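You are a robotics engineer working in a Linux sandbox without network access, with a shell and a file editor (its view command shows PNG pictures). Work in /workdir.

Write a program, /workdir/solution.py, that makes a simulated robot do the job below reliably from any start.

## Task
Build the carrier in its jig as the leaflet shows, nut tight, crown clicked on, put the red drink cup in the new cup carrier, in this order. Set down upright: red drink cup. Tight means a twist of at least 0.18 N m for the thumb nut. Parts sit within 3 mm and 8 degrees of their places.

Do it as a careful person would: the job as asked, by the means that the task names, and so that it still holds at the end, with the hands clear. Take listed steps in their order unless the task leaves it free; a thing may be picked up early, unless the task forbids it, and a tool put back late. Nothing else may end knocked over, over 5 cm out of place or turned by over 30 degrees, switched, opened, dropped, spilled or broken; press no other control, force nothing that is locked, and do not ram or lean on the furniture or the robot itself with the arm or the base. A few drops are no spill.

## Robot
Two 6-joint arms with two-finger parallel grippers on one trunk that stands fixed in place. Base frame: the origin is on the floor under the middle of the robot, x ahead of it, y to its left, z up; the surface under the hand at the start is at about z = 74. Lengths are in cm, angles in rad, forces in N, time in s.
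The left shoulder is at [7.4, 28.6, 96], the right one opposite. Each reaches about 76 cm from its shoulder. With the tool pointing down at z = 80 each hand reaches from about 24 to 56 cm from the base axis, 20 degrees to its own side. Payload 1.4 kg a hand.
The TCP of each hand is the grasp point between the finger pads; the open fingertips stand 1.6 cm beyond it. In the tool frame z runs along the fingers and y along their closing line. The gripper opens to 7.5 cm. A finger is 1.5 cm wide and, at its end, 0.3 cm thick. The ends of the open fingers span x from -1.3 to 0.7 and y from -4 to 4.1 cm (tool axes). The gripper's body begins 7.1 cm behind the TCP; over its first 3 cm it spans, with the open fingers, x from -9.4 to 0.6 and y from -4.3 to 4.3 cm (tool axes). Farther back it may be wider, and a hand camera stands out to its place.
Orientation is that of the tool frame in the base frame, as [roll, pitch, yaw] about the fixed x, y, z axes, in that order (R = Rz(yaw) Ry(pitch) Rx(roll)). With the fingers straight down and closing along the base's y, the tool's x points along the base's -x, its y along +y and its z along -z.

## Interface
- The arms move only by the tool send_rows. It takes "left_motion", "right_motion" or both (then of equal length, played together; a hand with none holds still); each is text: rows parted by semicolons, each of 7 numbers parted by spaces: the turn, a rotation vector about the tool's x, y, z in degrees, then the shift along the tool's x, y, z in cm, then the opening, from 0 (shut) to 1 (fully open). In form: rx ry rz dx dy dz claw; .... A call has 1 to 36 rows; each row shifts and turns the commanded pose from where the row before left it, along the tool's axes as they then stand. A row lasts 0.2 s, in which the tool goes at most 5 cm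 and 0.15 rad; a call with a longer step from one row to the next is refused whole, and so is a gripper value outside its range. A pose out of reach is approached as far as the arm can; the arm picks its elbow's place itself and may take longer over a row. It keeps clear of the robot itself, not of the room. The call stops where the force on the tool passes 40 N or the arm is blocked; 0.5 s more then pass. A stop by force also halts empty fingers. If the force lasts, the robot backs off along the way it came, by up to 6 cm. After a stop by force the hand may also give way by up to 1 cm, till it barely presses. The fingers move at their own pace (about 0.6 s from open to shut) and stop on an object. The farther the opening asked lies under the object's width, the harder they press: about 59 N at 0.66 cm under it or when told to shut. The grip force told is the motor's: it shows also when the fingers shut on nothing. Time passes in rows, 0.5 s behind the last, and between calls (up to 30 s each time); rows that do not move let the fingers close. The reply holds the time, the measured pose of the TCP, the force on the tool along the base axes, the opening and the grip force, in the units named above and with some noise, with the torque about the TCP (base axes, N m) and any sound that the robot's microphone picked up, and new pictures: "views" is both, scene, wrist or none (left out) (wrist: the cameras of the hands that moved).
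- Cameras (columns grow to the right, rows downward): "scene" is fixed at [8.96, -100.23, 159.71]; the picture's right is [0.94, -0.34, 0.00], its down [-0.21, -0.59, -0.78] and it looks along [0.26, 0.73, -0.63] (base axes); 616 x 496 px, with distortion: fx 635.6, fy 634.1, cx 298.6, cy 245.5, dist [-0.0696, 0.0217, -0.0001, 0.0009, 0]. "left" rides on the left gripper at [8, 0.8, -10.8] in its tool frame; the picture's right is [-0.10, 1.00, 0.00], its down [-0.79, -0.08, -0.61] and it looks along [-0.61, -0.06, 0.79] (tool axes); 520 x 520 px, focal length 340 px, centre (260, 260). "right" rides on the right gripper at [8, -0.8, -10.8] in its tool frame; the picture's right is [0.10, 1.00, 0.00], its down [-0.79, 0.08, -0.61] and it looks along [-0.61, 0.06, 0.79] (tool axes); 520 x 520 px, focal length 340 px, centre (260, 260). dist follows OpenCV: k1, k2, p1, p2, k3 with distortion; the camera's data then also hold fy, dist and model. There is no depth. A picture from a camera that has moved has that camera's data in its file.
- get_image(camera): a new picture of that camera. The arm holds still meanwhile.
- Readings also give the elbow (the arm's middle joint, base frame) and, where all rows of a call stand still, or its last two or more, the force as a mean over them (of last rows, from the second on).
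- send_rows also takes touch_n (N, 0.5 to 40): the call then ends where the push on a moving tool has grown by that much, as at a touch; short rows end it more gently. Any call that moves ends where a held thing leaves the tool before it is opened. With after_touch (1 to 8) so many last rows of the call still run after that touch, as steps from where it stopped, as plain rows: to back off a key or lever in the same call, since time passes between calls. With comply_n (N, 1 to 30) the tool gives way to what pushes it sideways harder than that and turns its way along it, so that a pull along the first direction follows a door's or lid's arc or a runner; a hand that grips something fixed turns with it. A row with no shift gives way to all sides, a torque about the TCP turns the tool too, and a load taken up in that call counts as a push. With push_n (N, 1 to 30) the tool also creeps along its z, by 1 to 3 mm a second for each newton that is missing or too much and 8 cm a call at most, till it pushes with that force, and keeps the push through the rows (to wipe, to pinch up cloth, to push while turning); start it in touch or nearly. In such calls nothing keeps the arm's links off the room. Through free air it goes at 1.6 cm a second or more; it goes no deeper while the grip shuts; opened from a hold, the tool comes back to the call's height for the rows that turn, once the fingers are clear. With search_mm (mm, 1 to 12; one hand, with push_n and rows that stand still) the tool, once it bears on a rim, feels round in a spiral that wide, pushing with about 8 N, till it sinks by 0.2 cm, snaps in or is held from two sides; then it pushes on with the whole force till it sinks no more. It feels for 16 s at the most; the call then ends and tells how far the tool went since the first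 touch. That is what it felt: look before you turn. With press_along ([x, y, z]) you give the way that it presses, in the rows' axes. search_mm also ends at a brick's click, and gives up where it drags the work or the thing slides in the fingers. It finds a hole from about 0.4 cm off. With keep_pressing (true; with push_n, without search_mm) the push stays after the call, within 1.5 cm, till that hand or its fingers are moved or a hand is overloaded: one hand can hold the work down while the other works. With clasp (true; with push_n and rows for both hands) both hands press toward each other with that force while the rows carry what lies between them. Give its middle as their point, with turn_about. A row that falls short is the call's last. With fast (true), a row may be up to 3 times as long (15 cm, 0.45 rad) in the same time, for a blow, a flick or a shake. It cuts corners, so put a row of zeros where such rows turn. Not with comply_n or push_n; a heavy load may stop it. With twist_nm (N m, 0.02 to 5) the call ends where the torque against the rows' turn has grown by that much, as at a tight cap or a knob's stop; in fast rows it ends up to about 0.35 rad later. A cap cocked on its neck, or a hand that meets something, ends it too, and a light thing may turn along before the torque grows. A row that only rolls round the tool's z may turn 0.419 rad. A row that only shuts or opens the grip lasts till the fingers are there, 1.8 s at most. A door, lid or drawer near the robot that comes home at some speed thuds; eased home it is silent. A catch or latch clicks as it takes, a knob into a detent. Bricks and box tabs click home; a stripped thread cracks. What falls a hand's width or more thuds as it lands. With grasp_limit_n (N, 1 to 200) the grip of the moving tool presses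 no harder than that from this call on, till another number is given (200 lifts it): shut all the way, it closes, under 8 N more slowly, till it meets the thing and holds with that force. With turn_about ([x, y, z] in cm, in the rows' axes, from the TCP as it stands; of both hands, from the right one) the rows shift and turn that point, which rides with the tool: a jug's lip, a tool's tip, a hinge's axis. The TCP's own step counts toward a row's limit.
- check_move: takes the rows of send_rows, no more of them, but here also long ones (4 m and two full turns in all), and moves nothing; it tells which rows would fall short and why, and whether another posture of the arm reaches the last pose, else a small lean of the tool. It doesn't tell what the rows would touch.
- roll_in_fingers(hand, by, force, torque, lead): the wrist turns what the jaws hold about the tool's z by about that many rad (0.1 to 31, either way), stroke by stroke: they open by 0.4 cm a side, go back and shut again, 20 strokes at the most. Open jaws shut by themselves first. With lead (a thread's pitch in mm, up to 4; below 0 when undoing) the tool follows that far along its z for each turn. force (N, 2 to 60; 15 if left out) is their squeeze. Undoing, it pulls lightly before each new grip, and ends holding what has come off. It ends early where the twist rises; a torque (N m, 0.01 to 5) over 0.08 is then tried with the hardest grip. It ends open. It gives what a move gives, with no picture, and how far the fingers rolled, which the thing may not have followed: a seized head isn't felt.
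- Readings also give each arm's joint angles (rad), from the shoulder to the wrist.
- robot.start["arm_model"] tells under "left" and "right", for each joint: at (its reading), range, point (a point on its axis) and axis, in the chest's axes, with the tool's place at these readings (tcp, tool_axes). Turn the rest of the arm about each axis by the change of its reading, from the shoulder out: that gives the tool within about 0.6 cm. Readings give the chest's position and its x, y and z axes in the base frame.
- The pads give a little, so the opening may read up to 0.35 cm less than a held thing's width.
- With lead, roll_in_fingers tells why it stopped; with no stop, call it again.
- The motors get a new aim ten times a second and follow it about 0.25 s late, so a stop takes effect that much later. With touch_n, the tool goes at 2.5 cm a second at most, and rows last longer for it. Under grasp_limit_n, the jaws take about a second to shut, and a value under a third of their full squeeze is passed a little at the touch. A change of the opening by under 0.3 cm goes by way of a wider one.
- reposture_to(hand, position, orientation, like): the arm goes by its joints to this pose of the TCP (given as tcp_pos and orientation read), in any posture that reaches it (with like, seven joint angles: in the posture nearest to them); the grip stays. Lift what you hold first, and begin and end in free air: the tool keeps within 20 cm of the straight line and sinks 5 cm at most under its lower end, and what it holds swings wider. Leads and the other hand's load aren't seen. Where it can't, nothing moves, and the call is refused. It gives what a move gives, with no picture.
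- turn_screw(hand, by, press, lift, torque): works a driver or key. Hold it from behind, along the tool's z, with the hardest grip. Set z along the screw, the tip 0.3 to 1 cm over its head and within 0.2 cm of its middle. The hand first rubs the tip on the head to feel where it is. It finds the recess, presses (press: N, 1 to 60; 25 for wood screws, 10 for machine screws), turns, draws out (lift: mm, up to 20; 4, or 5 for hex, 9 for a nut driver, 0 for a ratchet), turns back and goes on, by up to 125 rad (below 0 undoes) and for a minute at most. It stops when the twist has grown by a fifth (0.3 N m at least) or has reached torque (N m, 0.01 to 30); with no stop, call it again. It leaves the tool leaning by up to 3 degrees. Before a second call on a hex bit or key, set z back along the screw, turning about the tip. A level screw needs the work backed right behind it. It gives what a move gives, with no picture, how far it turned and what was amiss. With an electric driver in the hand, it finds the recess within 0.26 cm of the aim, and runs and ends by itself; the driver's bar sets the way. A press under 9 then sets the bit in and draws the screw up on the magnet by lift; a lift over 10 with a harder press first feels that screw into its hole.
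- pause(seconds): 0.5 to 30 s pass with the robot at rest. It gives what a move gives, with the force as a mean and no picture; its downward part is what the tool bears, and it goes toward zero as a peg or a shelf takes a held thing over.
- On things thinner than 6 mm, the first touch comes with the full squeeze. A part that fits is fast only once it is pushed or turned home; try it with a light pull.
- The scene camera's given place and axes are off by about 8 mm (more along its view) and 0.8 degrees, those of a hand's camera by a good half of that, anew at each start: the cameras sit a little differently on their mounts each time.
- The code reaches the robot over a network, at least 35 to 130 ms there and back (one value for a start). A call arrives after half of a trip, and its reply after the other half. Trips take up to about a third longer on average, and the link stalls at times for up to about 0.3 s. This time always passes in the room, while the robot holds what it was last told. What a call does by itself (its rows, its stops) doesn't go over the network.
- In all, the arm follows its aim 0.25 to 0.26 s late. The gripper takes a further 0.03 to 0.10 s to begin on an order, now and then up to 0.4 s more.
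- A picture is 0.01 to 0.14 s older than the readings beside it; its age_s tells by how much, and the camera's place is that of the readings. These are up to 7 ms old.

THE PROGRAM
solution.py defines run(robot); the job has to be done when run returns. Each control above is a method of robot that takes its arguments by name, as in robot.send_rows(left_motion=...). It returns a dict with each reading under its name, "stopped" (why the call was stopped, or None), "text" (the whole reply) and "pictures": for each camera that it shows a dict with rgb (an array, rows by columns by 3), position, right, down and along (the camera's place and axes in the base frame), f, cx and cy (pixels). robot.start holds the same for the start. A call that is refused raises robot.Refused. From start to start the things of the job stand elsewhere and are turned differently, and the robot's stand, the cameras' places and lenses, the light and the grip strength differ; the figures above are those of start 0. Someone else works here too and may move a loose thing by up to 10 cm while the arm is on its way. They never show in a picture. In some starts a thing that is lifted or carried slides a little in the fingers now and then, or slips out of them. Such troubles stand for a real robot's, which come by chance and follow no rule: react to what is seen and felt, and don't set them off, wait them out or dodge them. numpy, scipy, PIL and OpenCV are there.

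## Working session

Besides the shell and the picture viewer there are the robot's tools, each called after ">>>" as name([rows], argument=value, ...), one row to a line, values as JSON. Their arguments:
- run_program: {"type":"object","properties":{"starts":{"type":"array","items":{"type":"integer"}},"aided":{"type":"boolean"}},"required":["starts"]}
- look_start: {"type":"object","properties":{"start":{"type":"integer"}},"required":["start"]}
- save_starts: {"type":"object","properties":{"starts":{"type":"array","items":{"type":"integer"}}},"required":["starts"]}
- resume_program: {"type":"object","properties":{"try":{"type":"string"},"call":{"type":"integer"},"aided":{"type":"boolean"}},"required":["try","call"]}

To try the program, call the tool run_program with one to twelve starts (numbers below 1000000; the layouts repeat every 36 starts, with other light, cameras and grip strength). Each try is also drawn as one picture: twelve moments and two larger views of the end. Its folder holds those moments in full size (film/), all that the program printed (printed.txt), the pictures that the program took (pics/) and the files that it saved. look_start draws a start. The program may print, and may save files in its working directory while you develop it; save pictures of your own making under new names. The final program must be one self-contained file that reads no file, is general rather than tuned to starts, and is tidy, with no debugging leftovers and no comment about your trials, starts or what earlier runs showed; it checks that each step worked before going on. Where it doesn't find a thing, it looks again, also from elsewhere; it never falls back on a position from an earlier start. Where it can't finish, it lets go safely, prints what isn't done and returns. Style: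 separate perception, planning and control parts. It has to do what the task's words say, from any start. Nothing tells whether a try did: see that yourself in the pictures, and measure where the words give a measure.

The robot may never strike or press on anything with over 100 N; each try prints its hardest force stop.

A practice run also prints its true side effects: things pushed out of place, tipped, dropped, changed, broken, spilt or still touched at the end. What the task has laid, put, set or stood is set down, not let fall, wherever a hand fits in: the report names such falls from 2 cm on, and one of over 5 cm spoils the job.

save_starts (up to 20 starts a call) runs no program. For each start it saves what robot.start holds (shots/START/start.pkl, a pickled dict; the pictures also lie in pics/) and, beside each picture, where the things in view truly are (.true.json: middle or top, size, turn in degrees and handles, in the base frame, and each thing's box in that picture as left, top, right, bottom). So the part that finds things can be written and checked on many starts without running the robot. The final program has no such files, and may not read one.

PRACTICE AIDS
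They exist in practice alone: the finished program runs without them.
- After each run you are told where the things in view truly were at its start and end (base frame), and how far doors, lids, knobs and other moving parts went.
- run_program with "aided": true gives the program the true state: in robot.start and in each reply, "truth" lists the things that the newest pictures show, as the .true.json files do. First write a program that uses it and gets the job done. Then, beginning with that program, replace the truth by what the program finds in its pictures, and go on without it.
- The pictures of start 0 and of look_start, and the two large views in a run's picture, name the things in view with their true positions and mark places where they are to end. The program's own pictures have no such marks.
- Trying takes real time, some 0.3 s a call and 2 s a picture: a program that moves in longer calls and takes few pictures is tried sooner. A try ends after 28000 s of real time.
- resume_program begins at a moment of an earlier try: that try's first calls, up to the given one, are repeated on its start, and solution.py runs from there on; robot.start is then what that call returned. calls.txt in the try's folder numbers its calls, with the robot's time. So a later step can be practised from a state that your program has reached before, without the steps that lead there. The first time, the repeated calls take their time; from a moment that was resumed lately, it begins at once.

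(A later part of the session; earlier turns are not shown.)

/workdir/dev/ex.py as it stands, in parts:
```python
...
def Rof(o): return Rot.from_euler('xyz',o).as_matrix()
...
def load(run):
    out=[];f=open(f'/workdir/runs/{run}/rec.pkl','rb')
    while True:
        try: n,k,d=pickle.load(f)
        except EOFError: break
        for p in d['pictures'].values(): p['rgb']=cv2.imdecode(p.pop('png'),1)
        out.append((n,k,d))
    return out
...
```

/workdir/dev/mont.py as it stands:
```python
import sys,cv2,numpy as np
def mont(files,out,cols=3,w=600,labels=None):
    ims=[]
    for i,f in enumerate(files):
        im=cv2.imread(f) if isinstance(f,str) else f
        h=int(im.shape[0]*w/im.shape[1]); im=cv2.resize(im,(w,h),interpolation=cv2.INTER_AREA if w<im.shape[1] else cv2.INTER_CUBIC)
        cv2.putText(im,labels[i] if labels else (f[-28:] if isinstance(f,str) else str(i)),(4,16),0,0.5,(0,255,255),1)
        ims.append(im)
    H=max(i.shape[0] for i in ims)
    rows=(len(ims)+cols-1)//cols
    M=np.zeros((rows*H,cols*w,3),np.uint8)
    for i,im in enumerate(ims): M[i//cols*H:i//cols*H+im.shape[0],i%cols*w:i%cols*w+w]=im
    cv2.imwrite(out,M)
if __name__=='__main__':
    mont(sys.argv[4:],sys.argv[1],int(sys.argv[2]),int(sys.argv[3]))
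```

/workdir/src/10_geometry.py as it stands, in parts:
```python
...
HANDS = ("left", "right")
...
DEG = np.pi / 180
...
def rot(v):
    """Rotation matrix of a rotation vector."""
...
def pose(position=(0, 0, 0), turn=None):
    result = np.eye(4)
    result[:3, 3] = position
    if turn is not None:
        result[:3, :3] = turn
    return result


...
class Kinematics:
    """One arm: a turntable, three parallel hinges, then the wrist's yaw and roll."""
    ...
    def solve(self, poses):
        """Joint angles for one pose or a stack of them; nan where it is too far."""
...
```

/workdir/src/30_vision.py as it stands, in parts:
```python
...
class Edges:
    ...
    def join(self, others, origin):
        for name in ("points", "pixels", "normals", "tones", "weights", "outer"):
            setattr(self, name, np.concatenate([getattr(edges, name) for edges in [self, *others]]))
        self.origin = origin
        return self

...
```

>>> run_program(starts=[0,1], aided=true)

```text
start 0: the program ran to its end; ended at 149 s after 90 calls; force stops 0; side effects: none; picture: runs/009_start0/film.png
truly, at the start (base frame, cm): carrier jig middle [39.5, 0.0, 74.8], turned -90.0 degrees; carrier sole middle [48.9, 32.0, 77.7], turned -93.0 degrees; ballast weight middle [36.6, 32.1, 75.7], turned -93.0 degrees; sensor magnet middle [23.9, 16.4, 75.0], turned 127.0 degrees; sensor magnet middle [29.2, 7.1, 75.0], turned -147.0 degrees; carrier shell middle [48.6, 18.2, 77.2], turned -93.0 degrees; washer middle [38.4, -15.3, 76.2], turned -92.0 degrees; thumb nut middle [27.9, -33.0, 74.8], turned 20.0 degrees; carrier crown middle [47.3, -21.2, 77.0], turned -162.0 degrees; red drink cup middle [42.2, -36.3, 78.1], turned -87.0 degrees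; new cup carrier top [47.3, -21.2, 77.8], turned -162.0 degrees; crown parts board middle [45.3, -19.1, 75.0], turned -92.0 degrees; sole parts board middle [43.8, 25.2, 74.6], turned -93.0 degrees
truly, at the end (base frame, cm): carrier jig middle [39.5, 0.0, 74.8], turned -90.0 degrees; carrier sole middle [40.4, 0.0, 77.7], turned -90.0 degrees; ballast weight middle [39.6, 0.1, 76.1], turned 90.0 degrees; sensor magnet middle [23.9, 16.4, 75.0], turned 127.0 degrees; sensor magnet middle [29.2, 7.1, 75.0], turned -147.0 degrees; washer middle [38.4, -15.3, 76.2], turned -92.0 degrees; thumb nut middle [27.9, -33.0, 74.8], turned 20.0 degrees; carrier crown middle [47.3, -21.2, 77.0], turned -162.0 degrees; red drink cup middle [42.2, -36.3, 78.1], turned -87.0 degrees; new cup carrier top [47.3, -21.2, 77.8], turned -162.0 degrees; crown parts board middle [45.3, -19.1, 75.0], turned -92.0 degrees; sole parts board middle [43.8, 25.2, 74.6], turned -93.0 degrees; carrier leaflet middle [73.2, 1.6, 87.3], turned -86.0 degrees
EXC ValueError('matmul: Input operand 0 does not have enough dimensions (has 0, gufunc core with signature (n?,k),(k,m?)->(n?,m?) requires 1)')

start 1: the program ran to its end; ended at 185 s after 122 calls; force stops 0; side effects: cc magnet is still touched; picture: runs/009_start1/film.png
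truly, at the start (base frame, cm): carrier jig middle [44.5, 10.0, 74.8], turned -90.0 degrees; carrier sole middle [53.7, 44.6, 77.7], turned -105.0 degrees; ballast weight middle [41.8, 47.3, 75.7], turned -105.0 degrees; sensor magnet middle [30.3, 14.8, 75.0], turned 28.0 degrees; sensor magnet middle [28.6, 28.7, 75.0], turned -100.0 degrees; carrier shell middle [50.5, 31.2, 77.2], turned -105.0 degrees; washer middle [37.5, -6.6, 76.2], turned -85.0 degrees; thumb nut middle [29.2, 6.7, 74.8], turned -139.0 degrees; carrier crown middle [52.1, -8.2, 77.0], turned -77.0 degrees; red drink cup middle [42.5, -26.3, 78.1], turned -169.0 degrees; new cup carrier top [52.1, -8.2, 77.8], turned -77.0 degrees; crown parts board middle [44.8, -9.5, 75.0], turned -85.0 degrees; sole parts board middle [47.3, 39.1, 74.6], turned -105.0 degrees
truly, at the end (base frame, cm): carrier jig middle [44.5, 10.0, 74.8], turned -90.0 degrees; carrier sole middle [45.2, 9.9, 77.7], turned -90.0 degrees; ballast weight middle [44.4, 9.9, 76.1], turned 90.0 degrees; sensor magnet middle [44.5, 7.3, 76.9], turned -11.0 degrees; sensor magnet middle [28.6, 28.7, 75.0], turned -100.0 degrees; carrier shell middle [50.5, 31.2, 77.2], turned -105.0 degrees; washer middle [37.5, -6.6, 76.2], turned -85.0 degrees; thumb nut middle [29.2, 6.7, 74.8], turned -139.0 degrees; carrier crown middle [52.1, -8.2, 77.0], turned -77.0 degrees; red drink cup middle [42.5, -26.3, 78.1], turned -169.0 degrees; crown parts board middle [44.8, -9.5, 75.0], turned -85.0 degrees; carrier leaflet middle [76.7, 8.0, 87.3], turned -92.0 degrees; sole parts board middle [47.3, 39.1, 74.6], turned -105.0 degrees
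Not done: the magnet 1 is not in the hand
```

```bash
cd /workdir; cut -c1-220 runs/009_start0/log.txt
```

```text
   5   look l jig crod she cro was 
   7 lost crown board
   7   look l jig crod she was mag1 
   9   look l jig she mag1 sold sol bal mag2 
  11   look l sold sol she bal 
  14   look r jig sold crod she cro mag1 was 
  16   look r jig sold crod she bal cro mag1 mag2 was 
  18   look r jig crod cro was cup nut 
  20   look r crod cro cup was 
  20 ===== sole clock 44 real 42
  20 move sole left 0.33 3.0
  23   look l sold sol she | sole true [ 9.4 32.   3.7] y-3.0 t0 est [ 9.17 32.21  3.85] y-2.4 t0.2
  25   look l sold sol she | sole true [ 9.4 32.   3.7] y-3.0 t0 est [ 9.17 32.22  3.86] y-2.5 t0.2
  27   look l sold sol she | sole true [ 9.4 32.   3.7] y-3.0 t0 est [ 9.16 32.23  3.86] y-2.5 t0.2
  27    settle [-1.69  0.46 -4.41] 0.19
  28    settle [-1.53  0.52 -0.82] 0.35
  29    settle [-0.64  0.42 -1.82] 0.38
  30    settle [2.05 0.17 1.19] 0.31
  31    settle [1.41 0.06 0.92] 0.44
  33   look l sold sol she | sole true [ 9.4 32.   3.7] y-3.0 t0 est [ 9.17 32.24  3.85] y-2.6 t0.1
  33 before grip [-0.63 -0.02 -0.28] [-1.1 -0.2 -0.9]
  34 gripped 2.08 [-0.7  0.7 -1.1]
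  35   look l sold sol she | sole true [ 9.4 31.9  3.8] y-3.0 t0 est [ 9.19 32.18  3.87] y-2.9 t0.5
  37   look l sold sol she | sole true [ 9.1 31.9  5.7] y-3.0 t1 est [ 8.91 32.17  5.83] y-2.8 t0.6
  39   look l jig sold crod sol she cro | sole true [ 0.7 -0.1  7.7] y0.0 t1 est [ 0.59 -0.09  7.84] y-0.2 t0.7
  41   look l jig sol | sole true [ 0.8 -0.2  5.5] y0.0 t1 est [ 0.7  -0.16  5.6 ] y-0.2 t0.7
  41 ===== over sole clock 78 real 73
  43   look l jig sol | sole true [ 0.9 -0.1  4.3] y0.0 t0 est [ 0.83 -0.03  4.35] y-0.1 t0.2
  43    settle [-0.36  0.21 -0.01] 0.25
  43 hover [ 0.36 -0.21  6.01] [-0.2 -0.6  0.3]
  44 lowered [0.56 0.2  1.41] [-1.  -0.6  4.5]
  45   look l jig sol | sole true [ 0.9 -0.1  3.8] y0.0 t0 est [ 0.8  -0.03  3.84] y-0.1 t0.1
  45 seen [-0.08 -0.26  0.9 ]
  46 down [-0.08 -0.26  0.9 ] [ 0.4 -0.6  6.2]
  47   look l jig sol | sole true [ 0.9 -0.1  3.7] y0.0 t0 est [ 0.81 -0.03  3.83] y-0.1 t0.2
  47 seen [-0.04 -0.31  0.86]
  51   look l jig crod sol cro was | sole true [ 0.9 -0.1  3.8] y0.0 t0 est [ 0.78 -0.02  3.92] y-0.2 t0.2
  51 released [-0.13 -0.24  1.67] 0.23
  51 ===== ballast clock 91 real 85
  51 move ballast left 0.66 3.0
  53   look l sold bal | ballast true [-2.9 32.1  1.7] y-3.0 t0 est [-3.03 32.26  1.73] y-2.6 t0.9
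  55   look l sold bal | ballast true [-2.9 32.1  1.7] y-3.0 t0 est [-3.03 32.26  1.73] y-2.7 t0.6
  57   look l sold bal | ballast true [-2.9 32.1  1.7] y-3.0 t0 est [-3.03 32.26  1.72] y-2.7 t0.5
  57    settle [-0.55 -2.18 -1.41] 0.4
  58    settle [-1.49 -2.44  0.  ] 0.22
  59    settle [-1.38 -1.86 -0.64] 0.13
  60    settle [-1.22 -1.86 -0.76] 0.19
  61    settle [-0.71 -1.18 -0.49] 0.17
  62    settle [-0.23 -1.57  0.07] 0.45
  63    settle [ 3.2 -0.9  1.2] 0.37
  64    settle [-3.08 -0.36 -1.32] 0.31
  66   look l bal | ballast true [-2.9 32.1  1.7] y-3.0 t0 est [-3.04 32.26  1.72] y-2.7 t0.5
  66 before grip [-0.02  0.06  0.07] [ 2.4  0.9 -1.9]
  67 gripped 5.16 [ 0.6  1.  -0.4]
  68   look l sold bal | ballast true [-3.  32.1  1.7] y-2.0 t0 est [-3.11 32.26  1.72] y-2.5 t0.7
  70   look l bal | ballast true [-3.5 32.1  3.7] y-2.0 t1 est [-3.68 32.28  3.74] y-2.5 t1.1
  73   look l jig crod sol bal -mag1 was | ballast true [-0.2  0.1 10.1] y180.0 t1 est [-0.13  0.19 10.16] y179.7 t0.7
  75 lost magnet 1
  75   look l jig crod sol bal was | ballast true [-0.1  0.   7.7] y179.0 t1 est [-0.08  0.03  7.72] y179.1 t0.3
  75 ===== over ballast clock 130 real 118
  77   look l jig sol bal was | ballast true [-0.1 -0.2  4.8] y179.0 t0 est [-0.07 -0.16  4.81] y179.4 t0.4
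  77    settle [ 1.43  1.74 -1.34] 0.45
  78    settle [ 2.4  -0.18  0.71] 0.28
  79    settle [ 1.64 -1.    1.75] 0.38
  80    settle [ 1.06 -0.37  1.46] 0.35
  81    settle [ 1.06 -0.36  1.45] 0.35
  82 hover [ 0.69 -0.22 25.71] [-4.3  4.  -2.5]
  83 lowered [-0.61  0.98 13.85] [ 0.3 -0.7 -0.5]
  84   look l jig -sol bal | ballast true [0.1 0.1 3.5] y180.0 t0 est [0.1  0.16 3.49] y-179.9 t0.3
  84 seen [ 0.22  1.55 13.66]
  85 down [-0.7   0.59 -0.88] [0.8 0.  2.1]
  86   look l jig -sol bal | ballast true [0.1 0.1 2.1] y180.0 t1 est [0.13 0.12 2.09] y179.9 t0.1
  86 seen [ 0.58  1.18 -0.36]
  90   look l jig crod sol bal was | ballast true [0.1 0.1 2.1] y180.0 t0 est [0.15 0.1  2.11] y-179.8 t0.4
  90 released [ 0.72  0.84 -0.13] 0.4
  90 ===== magnet 1 clock 148 real 138
  90 Traceback (most recent call last):
  File "solution.py", line 1568, in run
    _run(robot)
    ~~~~^^^^^^^
  File "solution.py", line 1498, in run
    job.build()
    ~~~~~~~~~^^
  File "solution.py", line 1492, in build
    self.mount(thing)
    ~~~~~~~~~~^^^^^^^
  File "solution.py", line 1478, in mount
    moves = self.planner.moves(thing, thing.pose, self.seat(thing))
  File "solution.py", line 1074, in moves
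    cost, lift_spin = self.best_spin(hand, thing, grip, start, self.spins(thing, True), grip.approach, self.CARRY, 0.1)
                      ~~~~~~~~~~~~~~^^^^^^^^^^^^^^^^^^^^^^^^^^^^^^^^^^^^^^^^^^^^^^^^^^^^^^^^^^^^^^^^^^^^^^^^^^^^^^^^^^^
  File "solution.py", line 1046, in best_spin
    tools = np.array([place @ pose(turn=rot(spin * Z)) @ grip.tool for spin in spins])
                      ~~~~~~^~~~~~~~~~~~~~~~~~~~~~~~~~
ValueError: matmul: Input operand 0 does not have enough dimensions (has 0, gufunc core with signature (n?,k),(k,m?)->(n?,m?) requires 1)

  90 END clock 148 real 138
```

```bash
cd /workdir; cut -c1-170 runs/009_start1/log.txt | sed -n '/===== over sole/,$p' | grep -v "settle"; cat > dev/ov.py <<'E'
import sys,glob
from mont import mont
run=sys.argv[1];a=sys.argv[2:]
fs=sorted(glob.glob(f'/workdir/runs/{run}/ov/*.jpg'));n=lambda f:int(f[-8:-4])
sel=[]
for x in a:
    if '-' in x: lo,hi=map(int,x.split('-'));sel+=[f for f in fs if lo<=n(f)<=hi]
    else: sel+=[f for f in fs if n(f)==int(x)]
c=min(len(sel),4 if len(sel)>6 or len(sel)==4 else 3)
mont(sel,'/workdir/dev/m1.png',c,520 if c<4 else 480,[str(n(f)) for f in sel])
E
cd dev; python3 ov.py 009_start0 27 35 41 47 73 75 77 84
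```

```text
  45 ===== over sole clock 78 real 76
  47   look l jig crod sol | sole true [ 0.9 -0.1  4.3] y0.0 t0 est [ 0.84 -0.04  4.3 ] y0.0 t0.2
  47 hover [ 0.41 -0.4   5.48] [ 0.1 -0.3  0.6]
  48 lowered [ 0.98 -0.64  0.64] [0.2 1.5 5. ]
  49   look l jig crod sol | sole true [ 0.8 -0.1  3.8] y0.0 t0 est [ 0.81 -0.04  3.79] y0.2 t0.2
  49 seen [ 0.12 -0.45  0.42]
  50 down [-0.08 -0.74  0.44] [2.  0.8 5.3]
  51   look l jig crod sol | sole true [ 0.8 -0.1  3.8] y0.0 t0 est [ 0.79 -0.06  3.79] y0.1 t0.2
  51 seen [-0.05 -0.62  0.41]
  55   look l jig crod sol cro | sole true [ 0.8 -0.1  3.8] y0.0 t0 est [ 0.76 -0.05  3.82] y0.2 t0.5
  55 released [-0.16 -0.61  0.68] 0.53
  55 ===== ballast clock 92 real 89
  55 move ballast left 1.73 3.0
  57   look l sold bal | ballast true [-2.7 37.3  1.7] y-15.0 t0 est [-2.84 37.54  1.64] y-15.1 t1.1
  59   look l sold bal | ballast true [-2.7 37.3  1.7] y-15.0 t0 est [-2.87 37.53  1.67] y-15.2 t0.6
  61   look l sold bal | ballast true [-2.7 37.3  1.7] y-15.0 t0 est [-2.88 37.53  1.68] y-15.3 t0.5
  65   look l sold bal | ballast true [-2.7 37.3  1.7] y-15.0 t0 est [-2.89 37.52  1.69] y-15.3 t0.3
  65 before grip [ 0.02 -0.05  0.02] [-0.8  0.1  1.5]
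  66 gripped 5.16 [1.8 2.  5.3]
  67   look l sold bal | ballast true [-2.6 37.3  1.7] y-15.0 t0 est [-2.8 37.5  1.7] y-15.2 t0.2
  69   look l sold bal | ballast true [-2.9 37.1  3.2] y-15.0 t1 est [-3.02 37.3   3.3 ] y-15.3 t1.0
  72   look l jig sol bal cro was nut | ballast true [-0.1 -0.1  9.9] y180.0 t0 est [-0.1  -0.03  9.88] y-179.9 t0.5
  74   look l jig sol bal was nut | ballast true [-0.1 -0.1  7.7] y180.0 t0 est [-0.11 -0.08  7.63] y-179.7 t0.6
  74 ===== over ballast clock 124 real 117
  76   look l jig sol bal | ballast true [ 0.  -0.2  4.6] y180.0 t0 est [ 0.02 -0.14  4.59] y-179.8 t0.3
  81 hover [ 1.31 -1.85 26.84] [ 3.2 -2.5 -3.9]
  82 lowered [ 0.08 -0.48 15.57] [ 0.   0.4 -1.9]
  83   look l jig -sol bal | ballast true [ 0.1 -0.1  3.7] y180.0 t1 est [ 0.07 -0.08  3.68] y-179.9 t0.3
  83 seen [ 0.36 -0.32 15.71]
  84 down [-1.86 -0.07 -0.86] [ 0.  -0.4  2.9]
  85   look l jig -sol bal | ballast true [-0.1 -0.1  2.1] y180.0 t1 est [-0.09 -0.08  2.08] y-180.0 t0.1
  85 seen [-1.26 -0.28 -0.38]
  89   look l jig sol bal cro was nut | ballast true [-0.1 -0.1  2.1] y180.0 t0 est [-0.07 -0.06  2.12] y-180.0 t0.2
  89 released [-0.93 -0.22 -0.05] 0.2
  89 ===== magnet 1 clock 142 real 136
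  89 move magnet 1 left 0.32 3.0
  91   look l jig sold crod sol bal mag1 nut | magnet 1 true [-14.2   4.8   1. ] y118.0 t0 est [-14.33   4.8    1.22] y0.1 t1.0
  93   look l crod bal mag1 nut | magnet 1 true [-14.2   4.8   1. ] y118.0 t0 est [-14.33   4.8    1.19] y0.1 t1.4
  95   look l jig mag1 nut | magnet 1 true [-14.2   4.8   1. ] y118.0 t0 est [-14.32   4.82   1.1 ] y0.2 t1.8
 101   look l mag1 nut | magnet 1 true [-14.2   4.8   1. ] y118.0 t0 est [-14.31   4.82   1.07] y0.2 t2.1
 101 before grip [0.19 0.04 0.07] [-1.8  1.3  1.1]
 102 gripped 1.45 [-1.9  1.   0.3]
 103   look l jig mag1 nut | magnet 1 true [-14.2   4.8   1. ] y119.0 t0 est [-14.26   4.88   1.  ] y0.3 t2.8
 105   look l jig crod mag1 nut | magnet 1 true [-14.1   4.8   3.6] y119.0 t0 est [-14.22   4.86   3.57] y0.3 t2.9
 107   look l jig crod sol bal mag1 was | magnet 1 true [ 0.  -2.5  7.2] y78.0 t3 est [ 0.1  -2.57  7.08] y-40.3 t0.7
 109   look l jig crod sol bal mag1 was | magnet 1 true [-0.1 -2.7  5. ] y79.0 t3 est [ 0.01 -2.8   4.78] y-39.8 t0.6
 109 ===== over magnet 1 clock 171 real 164
 111   look l jig crod sol bal mag1 was | magnet 1 true [-0.2 -2.7  4.2] y79.0 t3 est [-0.15 -2.83  3.95] y-39.9 t0.3
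 116 hover [-1.01  0.08 12.56] [-3.3  2.9  1.2]
 117 lowered [0.41 0.39 6.26] [-1.7 -0.2  1.7]
 118   look l jig crod sol bal mag1 was | magnet 1 true [ 0.  -2.7  3.5] y79.0 t3 est [ 0.05 -2.75  3.28] y-40.0 t0.1
 118 seen [ 1.38 -0.81  6.79]
 119 down [ 1.96 -1.33  2.04] [-0.8 -0.4  1. ]
 120   look l jig crod sol bal was | magnet 1 true [ 0.  -2.7  2.9] y79.0 t3 est [ 0.03 -2.8   2.69] y-39.8 t0.0
 121   look l jig crod sol bal was | magnet 1 true [ 0.  -2.7  2.9] y79.0 t3 est [ 0.03 -2.8   2.67] y-39.8 t0.0
 122   look l jig crod sol bal was | magnet 1 true [ 0.  -2.7  2.9] y79.0 t3 est [ 0.02 -2.79  2.66] y-39.8 t0.0
 122 END clock 185 real 182
```

View /workdir/dev/m1.png

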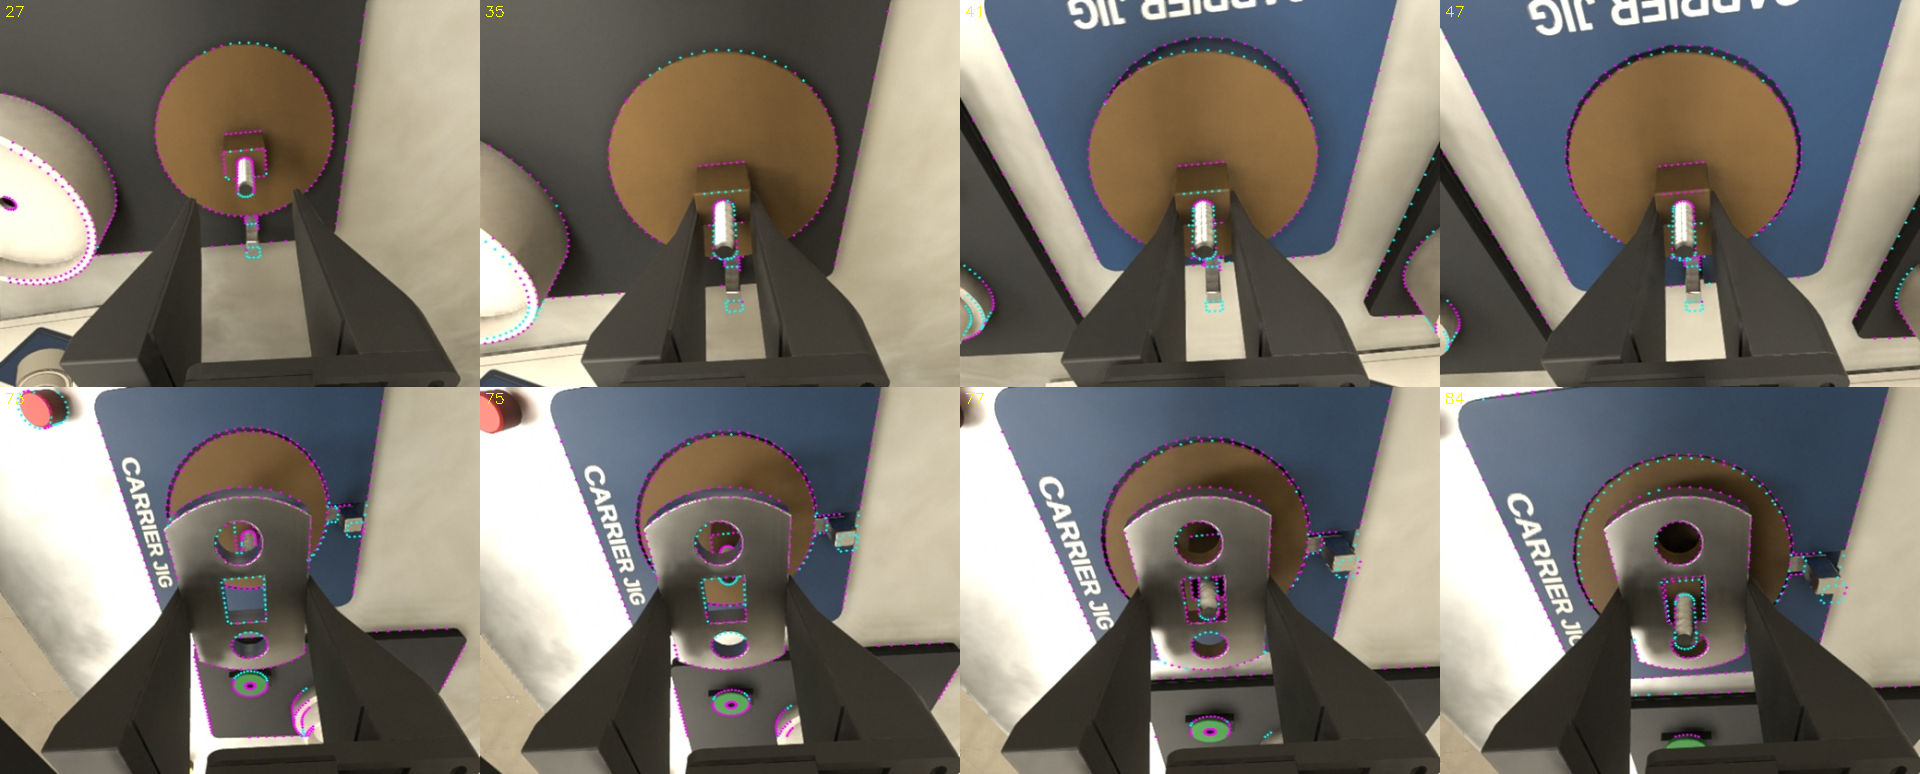

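```bash
cd /workdir/dev; cat > zoom.py <<'E'
import sys,cv2,numpy as np
from mont import mont
ims=[];lab=[]
for a in sys.argv[1:]:
    run,n,x,y,r=a.split(':');x,y,r=int(x),int(y),int(r)
    import glob
    f=glob.glob(f'/workdir/runs/{run}/pics/{int(n):03d}_*.png')[0]
    im=cv2.copyMakeBorder(cv2.imread(f),r,r,r,r,0)[y:y+2*r,x:x+2*r]
    ims.append(im);lab.append(a[4:])
mont(ims,'/workdir/dev/m1.png',min(4,len(ims)) if len(ims)!=6 else 3,480,lab)
E
ls ../runs/009_start0/pics | grep png | tr '\n' ' '; python3 zoom.py 009_start0:35:265:260:90 009_start0:77:265:220:90 009_start0:90:300:170:110 009_start0:84:400:210:60 009_start1:95:265:190:50 009_start1:103:265:215:50 009_start1:111:265:215:70 009_start1:120:265:215:70
```

```text
000_left.png 000_right.png 000_scene.png 006_left.png 009_left.png 012_left.png 015_left.png 019_right.png 021_right.png 024_right.png 026_right.png 030_left.png 033_left.png 035_left.png 042_left.png 044_left.png 047_left.png 050_left.png 052_left.png 055_left.png 057_left.png 059_left.png 065_left.png 068_left.png 070_left.png 072_left.png 083_left.png 085_left.png 088_left.png 092_left.png 094_left.png 097_left.png 105_left.png 107_left.png 112_left.png Traceback (most recent call last):
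  File "/workdir/dev/zoom.py", line 7, in <module>
    f=glob.glob(f'/workdir/runs/{run}/pics/{int(n):03d}_*.png')[0]
      ~~~~~~~~~~~~~~~~~~~~~~~~~~~~~~~~~~~~~~~~~~~~~~~~~~~~~~~~~^^^
IndexError: list index out of range
```

View /workdir/dev/m1.png

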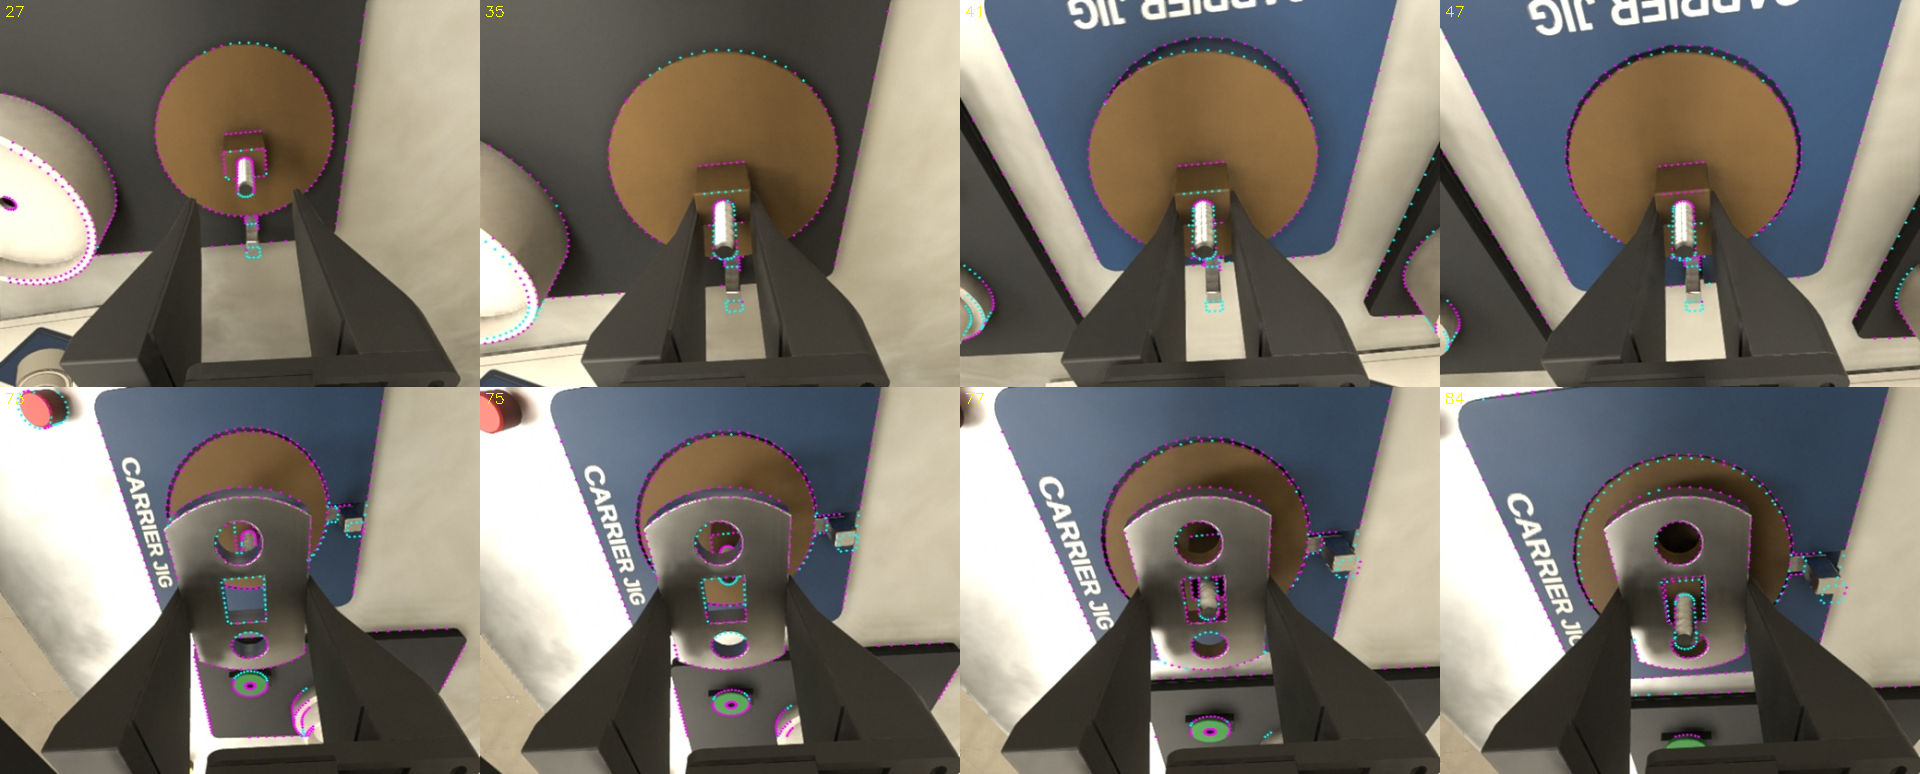

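```bash
cd /workdir/dev; head -14 ../runs/009_start0/calls.txt; wc -l ../runs/009_start0/calls.txt; touch SAVE; cat > zoom.py <<'E'
import sys,cv2,numpy as np,ex
from mont import mont
ims=[];lab=[];C={}
for a in sys.argv[1:]:
    run,n,x,y,r=a.split(':');x,y,r=int(x),int(y),int(r)
    if run not in C: C[run]=ex.load(run)
    im=list(C[run][int(n)][2]['pictures'].values())[0]['rgb'][...,::-1]
    im=cv2.copyMakeBorder(im,r,r,r,r,0)[y:y+2*r,x:x+2*r]
    ims.append(im);lab.append(a[4:])
mont(ims,'/workdir/dev/m1.png',min(4,len(ims)) if len(ims)!=6 else 3,480,lab)
E
python3 zoom.py 009_start0:35:265:260:90 009_start0:77:265:220:90 009_start0:90:300:170:110 009_start0:84:400:210:60 009_start1:95:265:190:50 009_start1:103:265:215:50 009_start1:111:265:215:70 009_start1:120:265:215:70
```

```text
1 0.8 s reposture_to
2 3.5 s send_rows
3 4.3 s reposture_to
4 6.2 s send_rows
5 7.0 s send_rows
6 12.8 s send_rows
7 13.6 s send_rows
8 18.8 s send_rows
9 19.9 s send_rows
10 24.8 s send_rows
11 25.6 s send_rows
12 28.2 s send_rows
13 32.0 s send_rows
14 32.9 s send_rows
90 ../runs/009_start0/calls.txt
```

View /workdir/dev/m1.png

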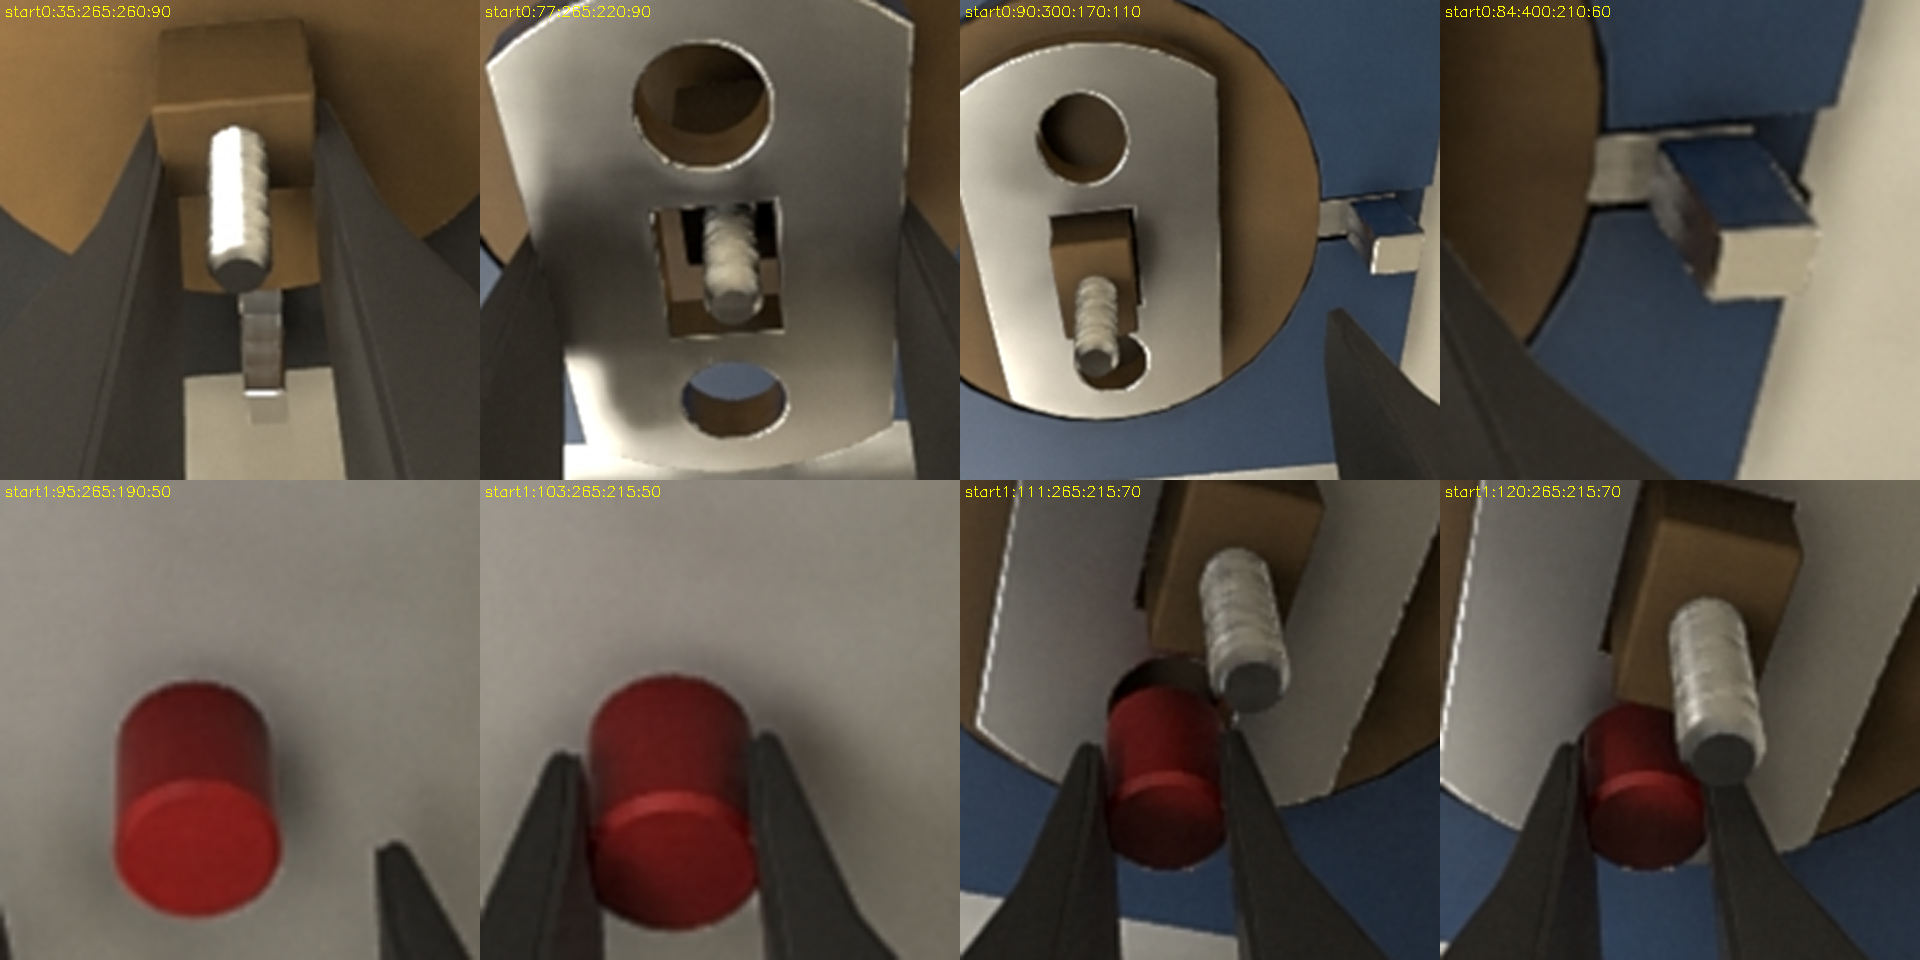

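```bash
cd /workdir/dev; cat > joints.py <<'E'
from lib import *
def series(run):
    L=ex.load(run);st=L[0][2];K={h:Kinematics(st,h) for h in HANDS};c={h:None for h in HANDS};q={h:K[h].zero for h in HANDS};out=[]
    for i,(n,k,d) in enumerate(L[1:],1):
        if n=='reposture_to':
            h=k['hand'];c[h]=pose(k['position'],ex.Rof(k['orientation']));q[h]=np.array(d[h+'_joint angles'])[Kinematics.JOINTS]
        for h in HANDS:
            if h+'_motion' in k and c[h] is not None:
                A=[K[h].solve(c[h])]
                for r in k[h+'_motion'].split(';'):
                    v=np.array(r.split(),float);c[h]=c[h]@pose(v[3:6],rot(v[:3]*DEG));A.append(K[h].solve(c[h]))
                q1=np.array(d[h+'_joint angles'])[Kinematics.JOINTS]
                out.append(dict(i=i,h=h,A=np.array(A)/DEG,q0=q[h]/DEG,q=q1/DEG,F=np.array(d[h+'_force']),w=d[h+'_width'],t=d['clock']));q[h]=q1
    return out
if __name__=='__main__':
    for o in series(sys.argv[1]):
        if int(sys.argv[2])<=o['i']<=int(sys.argv[3]):
            f=lambda v:' '.join(f'{x:6.2f}' for x in v)
            print(f"{o['i']:3d} n{len(o['A'])-1:2d} da",f(o['A'][-1]-o['A'][0]),' dq',f(o['q']-o['q0']),' a-q',f(o['A'][-1]-o['q']))
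E
python3 joints.py 009_start0 52 84
```

```text
 52 n20 da -51.03 -34.79  60.59 -25.78   2.76  38.02  dq -50.59 -35.07  58.10 -23.32   1.15  37.01  a-q  -0.82  -1.45   0.72  -1.17   0.73   0.60
 53 n 1 da   0.00   0.00   0.00   0.00   0.00   0.00  dq   0.00   0.00   0.00  -0.11   0.00   0.06  a-q  -0.82  -1.45   0.72  -1.05   0.73   0.54
 54 n 4 da  -0.13   8.33   2.26  -6.28   1.04  -1.38  dq  -0.34   5.56   2.29  -5.84   0.69   0.11  a-q  -0.61   1.32   0.69  -1.49   1.08  -0.95
 55 n 1 da   0.00   0.00   0.00   0.00   0.00   0.00  dq   0.00   0.00   0.00  -0.34   0.11   0.00  a-q  -0.61   1.32   0.69  -1.15   0.96  -0.95
 56 n 4 da   0.00   3.92   1.28  -5.07   0.24  -0.15  dq  -0.29   4.13   1.43  -5.16   0.17  -0.57  a-q  -0.32   1.12   0.54  -1.06   1.03  -0.53
 57 n 1 da   0.00   0.00   0.00   0.00   0.00   0.00  dq   0.00   0.00   0.00  -0.23   0.11   0.00  a-q  -0.32   1.12   0.54  -0.83   0.91  -0.53
 58 n 1 da   0.84   0.50  -2.32   2.35   0.00   1.37  dq   0.29   0.57  -0.52   0.29   0.00   0.06  a-q   0.23   1.05  -1.27   1.23   0.91   0.78
 59 n 1 da   0.34  -2.85   2.20   0.00  -0.00   0.11  dq   0.11  -0.17  -0.17   0.34   0.00   0.11  a-q   0.45  -1.63   1.11   0.89   0.91   0.77
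 60 n 1 da   0.09  -0.23   0.08  -2.42  -0.00   0.14  dq   0.00  -0.23   0.29  -0.40   0.00   0.00  a-q   0.54  -1.63   0.90  -1.13   0.91   0.92
 61 n 1 da   0.08  -0.00   0.19  -0.15   0.00   0.08  dq   0.11  -0.06   0.17  -0.11   0.00   0.11  a-q   0.51  -1.57   0.92  -1.17   0.91   0.88
 62 n 4 da   0.05   4.75   0.71  -2.71   0.00  -0.00  dq   0.00   2.18   0.80  -2.81   0.11   0.29  a-q   0.56   0.99   0.83  -1.07   0.80   0.60
 63 n 1 da   0.13   0.00  -0.00   2.52  -2.19  -1.45  dq   0.00   0.00   0.40   0.11  -0.34  -0.40  a-q   0.69   0.99   0.42   1.34  -1.05  -0.45
 64 n 1 da   0.08   0.00  -2.33   0.17  -0.24   0.00  dq   0.11   0.23  -1.26   0.57  -0.40  -0.17  a-q   0.65   0.77  -0.65   0.93  -0.89  -0.28
 65 n 1 da  -0.00  -2.59   2.20  -2.42   2.14   1.45  dq   0.00  -0.23   0.80  -0.29   0.23   0.06  a-q   0.65  -1.60   0.75  -1.21   1.02   1.11
 66 n 1 da   0.00   0.00   0.00   0.00   0.00   0.00  dq   0.00   0.00   0.06  -0.23   0.00   0.34  a-q   0.65  -1.60   0.69  -0.98   1.02   0.77
 67 n 1 da   0.00   0.00   0.00   0.00   0.00   0.00  dq   0.06  -0.17   0.34  -0.29   0.11   0.17  a-q   0.60  -1.42   0.35  -0.69   0.91   0.60
 68 n 1 da   0.00   0.00   0.00   0.00   0.00   0.00  dq   0.00   0.00   0.06   0.00   0.00   0.00  a-q   0.60  -1.42   0.29  -0.69   0.91   0.60
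 69 n 5 da   0.00  -4.45  -2.76   7.56   0.00   0.00  dq   0.00  -3.84  -0.69   4.98   0.40   0.00  a-q   0.60  -2.03  -1.78   1.89   0.51   0.60
 70 n 1 da   0.00   0.00   0.00   0.00   0.00   0.00  dq   0.00  -0.06   0.00   0.34   0.00   0.00  a-q   0.60  -1.98  -1.78   1.54   0.51   0.60
 71 n36 da  44.61  22.67 -48.05  27.49  -6.08 -94.61  dq  44.92  19.37 -47.33  26.70  -4.70 -92.70  a-q   0.28   1.33  -2.51   2.34  -0.87  -1.30
 72 n13 da  12.79   7.10 -13.10   5.65  -1.32 -26.83  dq  12.72   7.73 -14.15   6.76  -1.55 -27.22  a-q   0.35   0.69  -1.46   1.22  -0.65  -0.92
 73 n 1 da   0.00   0.00   0.00   0.00   0.00   0.00  dq   0.00   0.00  -0.11   0.00  -0.17  -0.46  a-q   0.35   0.69  -1.34   1.22  -0.48  -0.46
 74 n 4 da  -0.00   1.26   5.42  -7.52  -0.42  -0.59  dq   0.06   1.09   3.61  -5.16  -0.11  -0.40  a-q   0.29   0.86   0.46  -1.14  -0.78  -0.65
 75 n 1 da   0.00   0.00   0.00   0.00   0.00   0.00  dq   0.00   0.00   0.00  -0.23  -0.11   0.00  a-q   0.29   0.86   0.46  -0.91  -0.66  -0.65
 76 n 7 da  -0.00   2.36   2.89  -5.64   1.81   1.94  dq   0.00   1.89   3.38  -5.67   0.00   0.57  a-q   0.29   1.34  -0.03  -0.88   1.14   0.72
 77 n 1 da   0.00   0.00   0.00   0.00   0.00   0.00  dq   0.00   0.00   0.00  -0.23   0.00   0.00  a-q   0.29   1.34  -0.03  -0.65   1.14   0.72
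 78 n 1 da  -1.14   0.27  -1.90   2.37   0.22   0.00  dq  -0.40   0.17   0.23   0.23   0.00  -0.11  a-q  -0.45   1.43  -2.16   1.50   1.36   0.84
 79 n 1 da  -0.19   0.08  -0.42   0.28   0.08   0.00  dq  -0.17   0.23  -0.23   0.06   0.11   0.11  a-q  -0.47   1.29  -2.35   1.72   1.33   0.72
 80 n 1 da   0.00  -0.00  -0.31   0.09   0.24   0.00  dq   0.00   0.11  -0.29   0.11   0.00   0.00  a-q  -0.47   1.17  -2.38   1.69   1.57   0.72
 81 n 1 da   0.00  -0.00  -0.10   0.08   0.08   0.00  dq   0.00   0.00   0.00   0.00   0.00   0.00  a-q  -0.47   1.17  -2.48   1.77   1.65   0.72
 82 n 1 da  -0.00  -0.00  -0.06   0.08   0.08  -0.00  dq  -0.11   0.06  -0.52   0.29   0.00   0.00  a-q  -0.35   1.12  -2.02   1.56   1.73   0.72
 83 n 4 da   0.97   0.85   3.19  -4.16   0.08  -0.00  dq   0.29   0.74   1.60  -2.41   0.11   0.23  a-q   0.33   1.22  -0.44  -0.19   1.70   0.49
 84 n 1 da   0.00   0.00   0.00   0.00   0.00   0.00  dq   0.00   0.00   0.00   0.00   0.00   0.00  a-q   0.33   1.22  -0.44  -0.19   1.70   0.49
```

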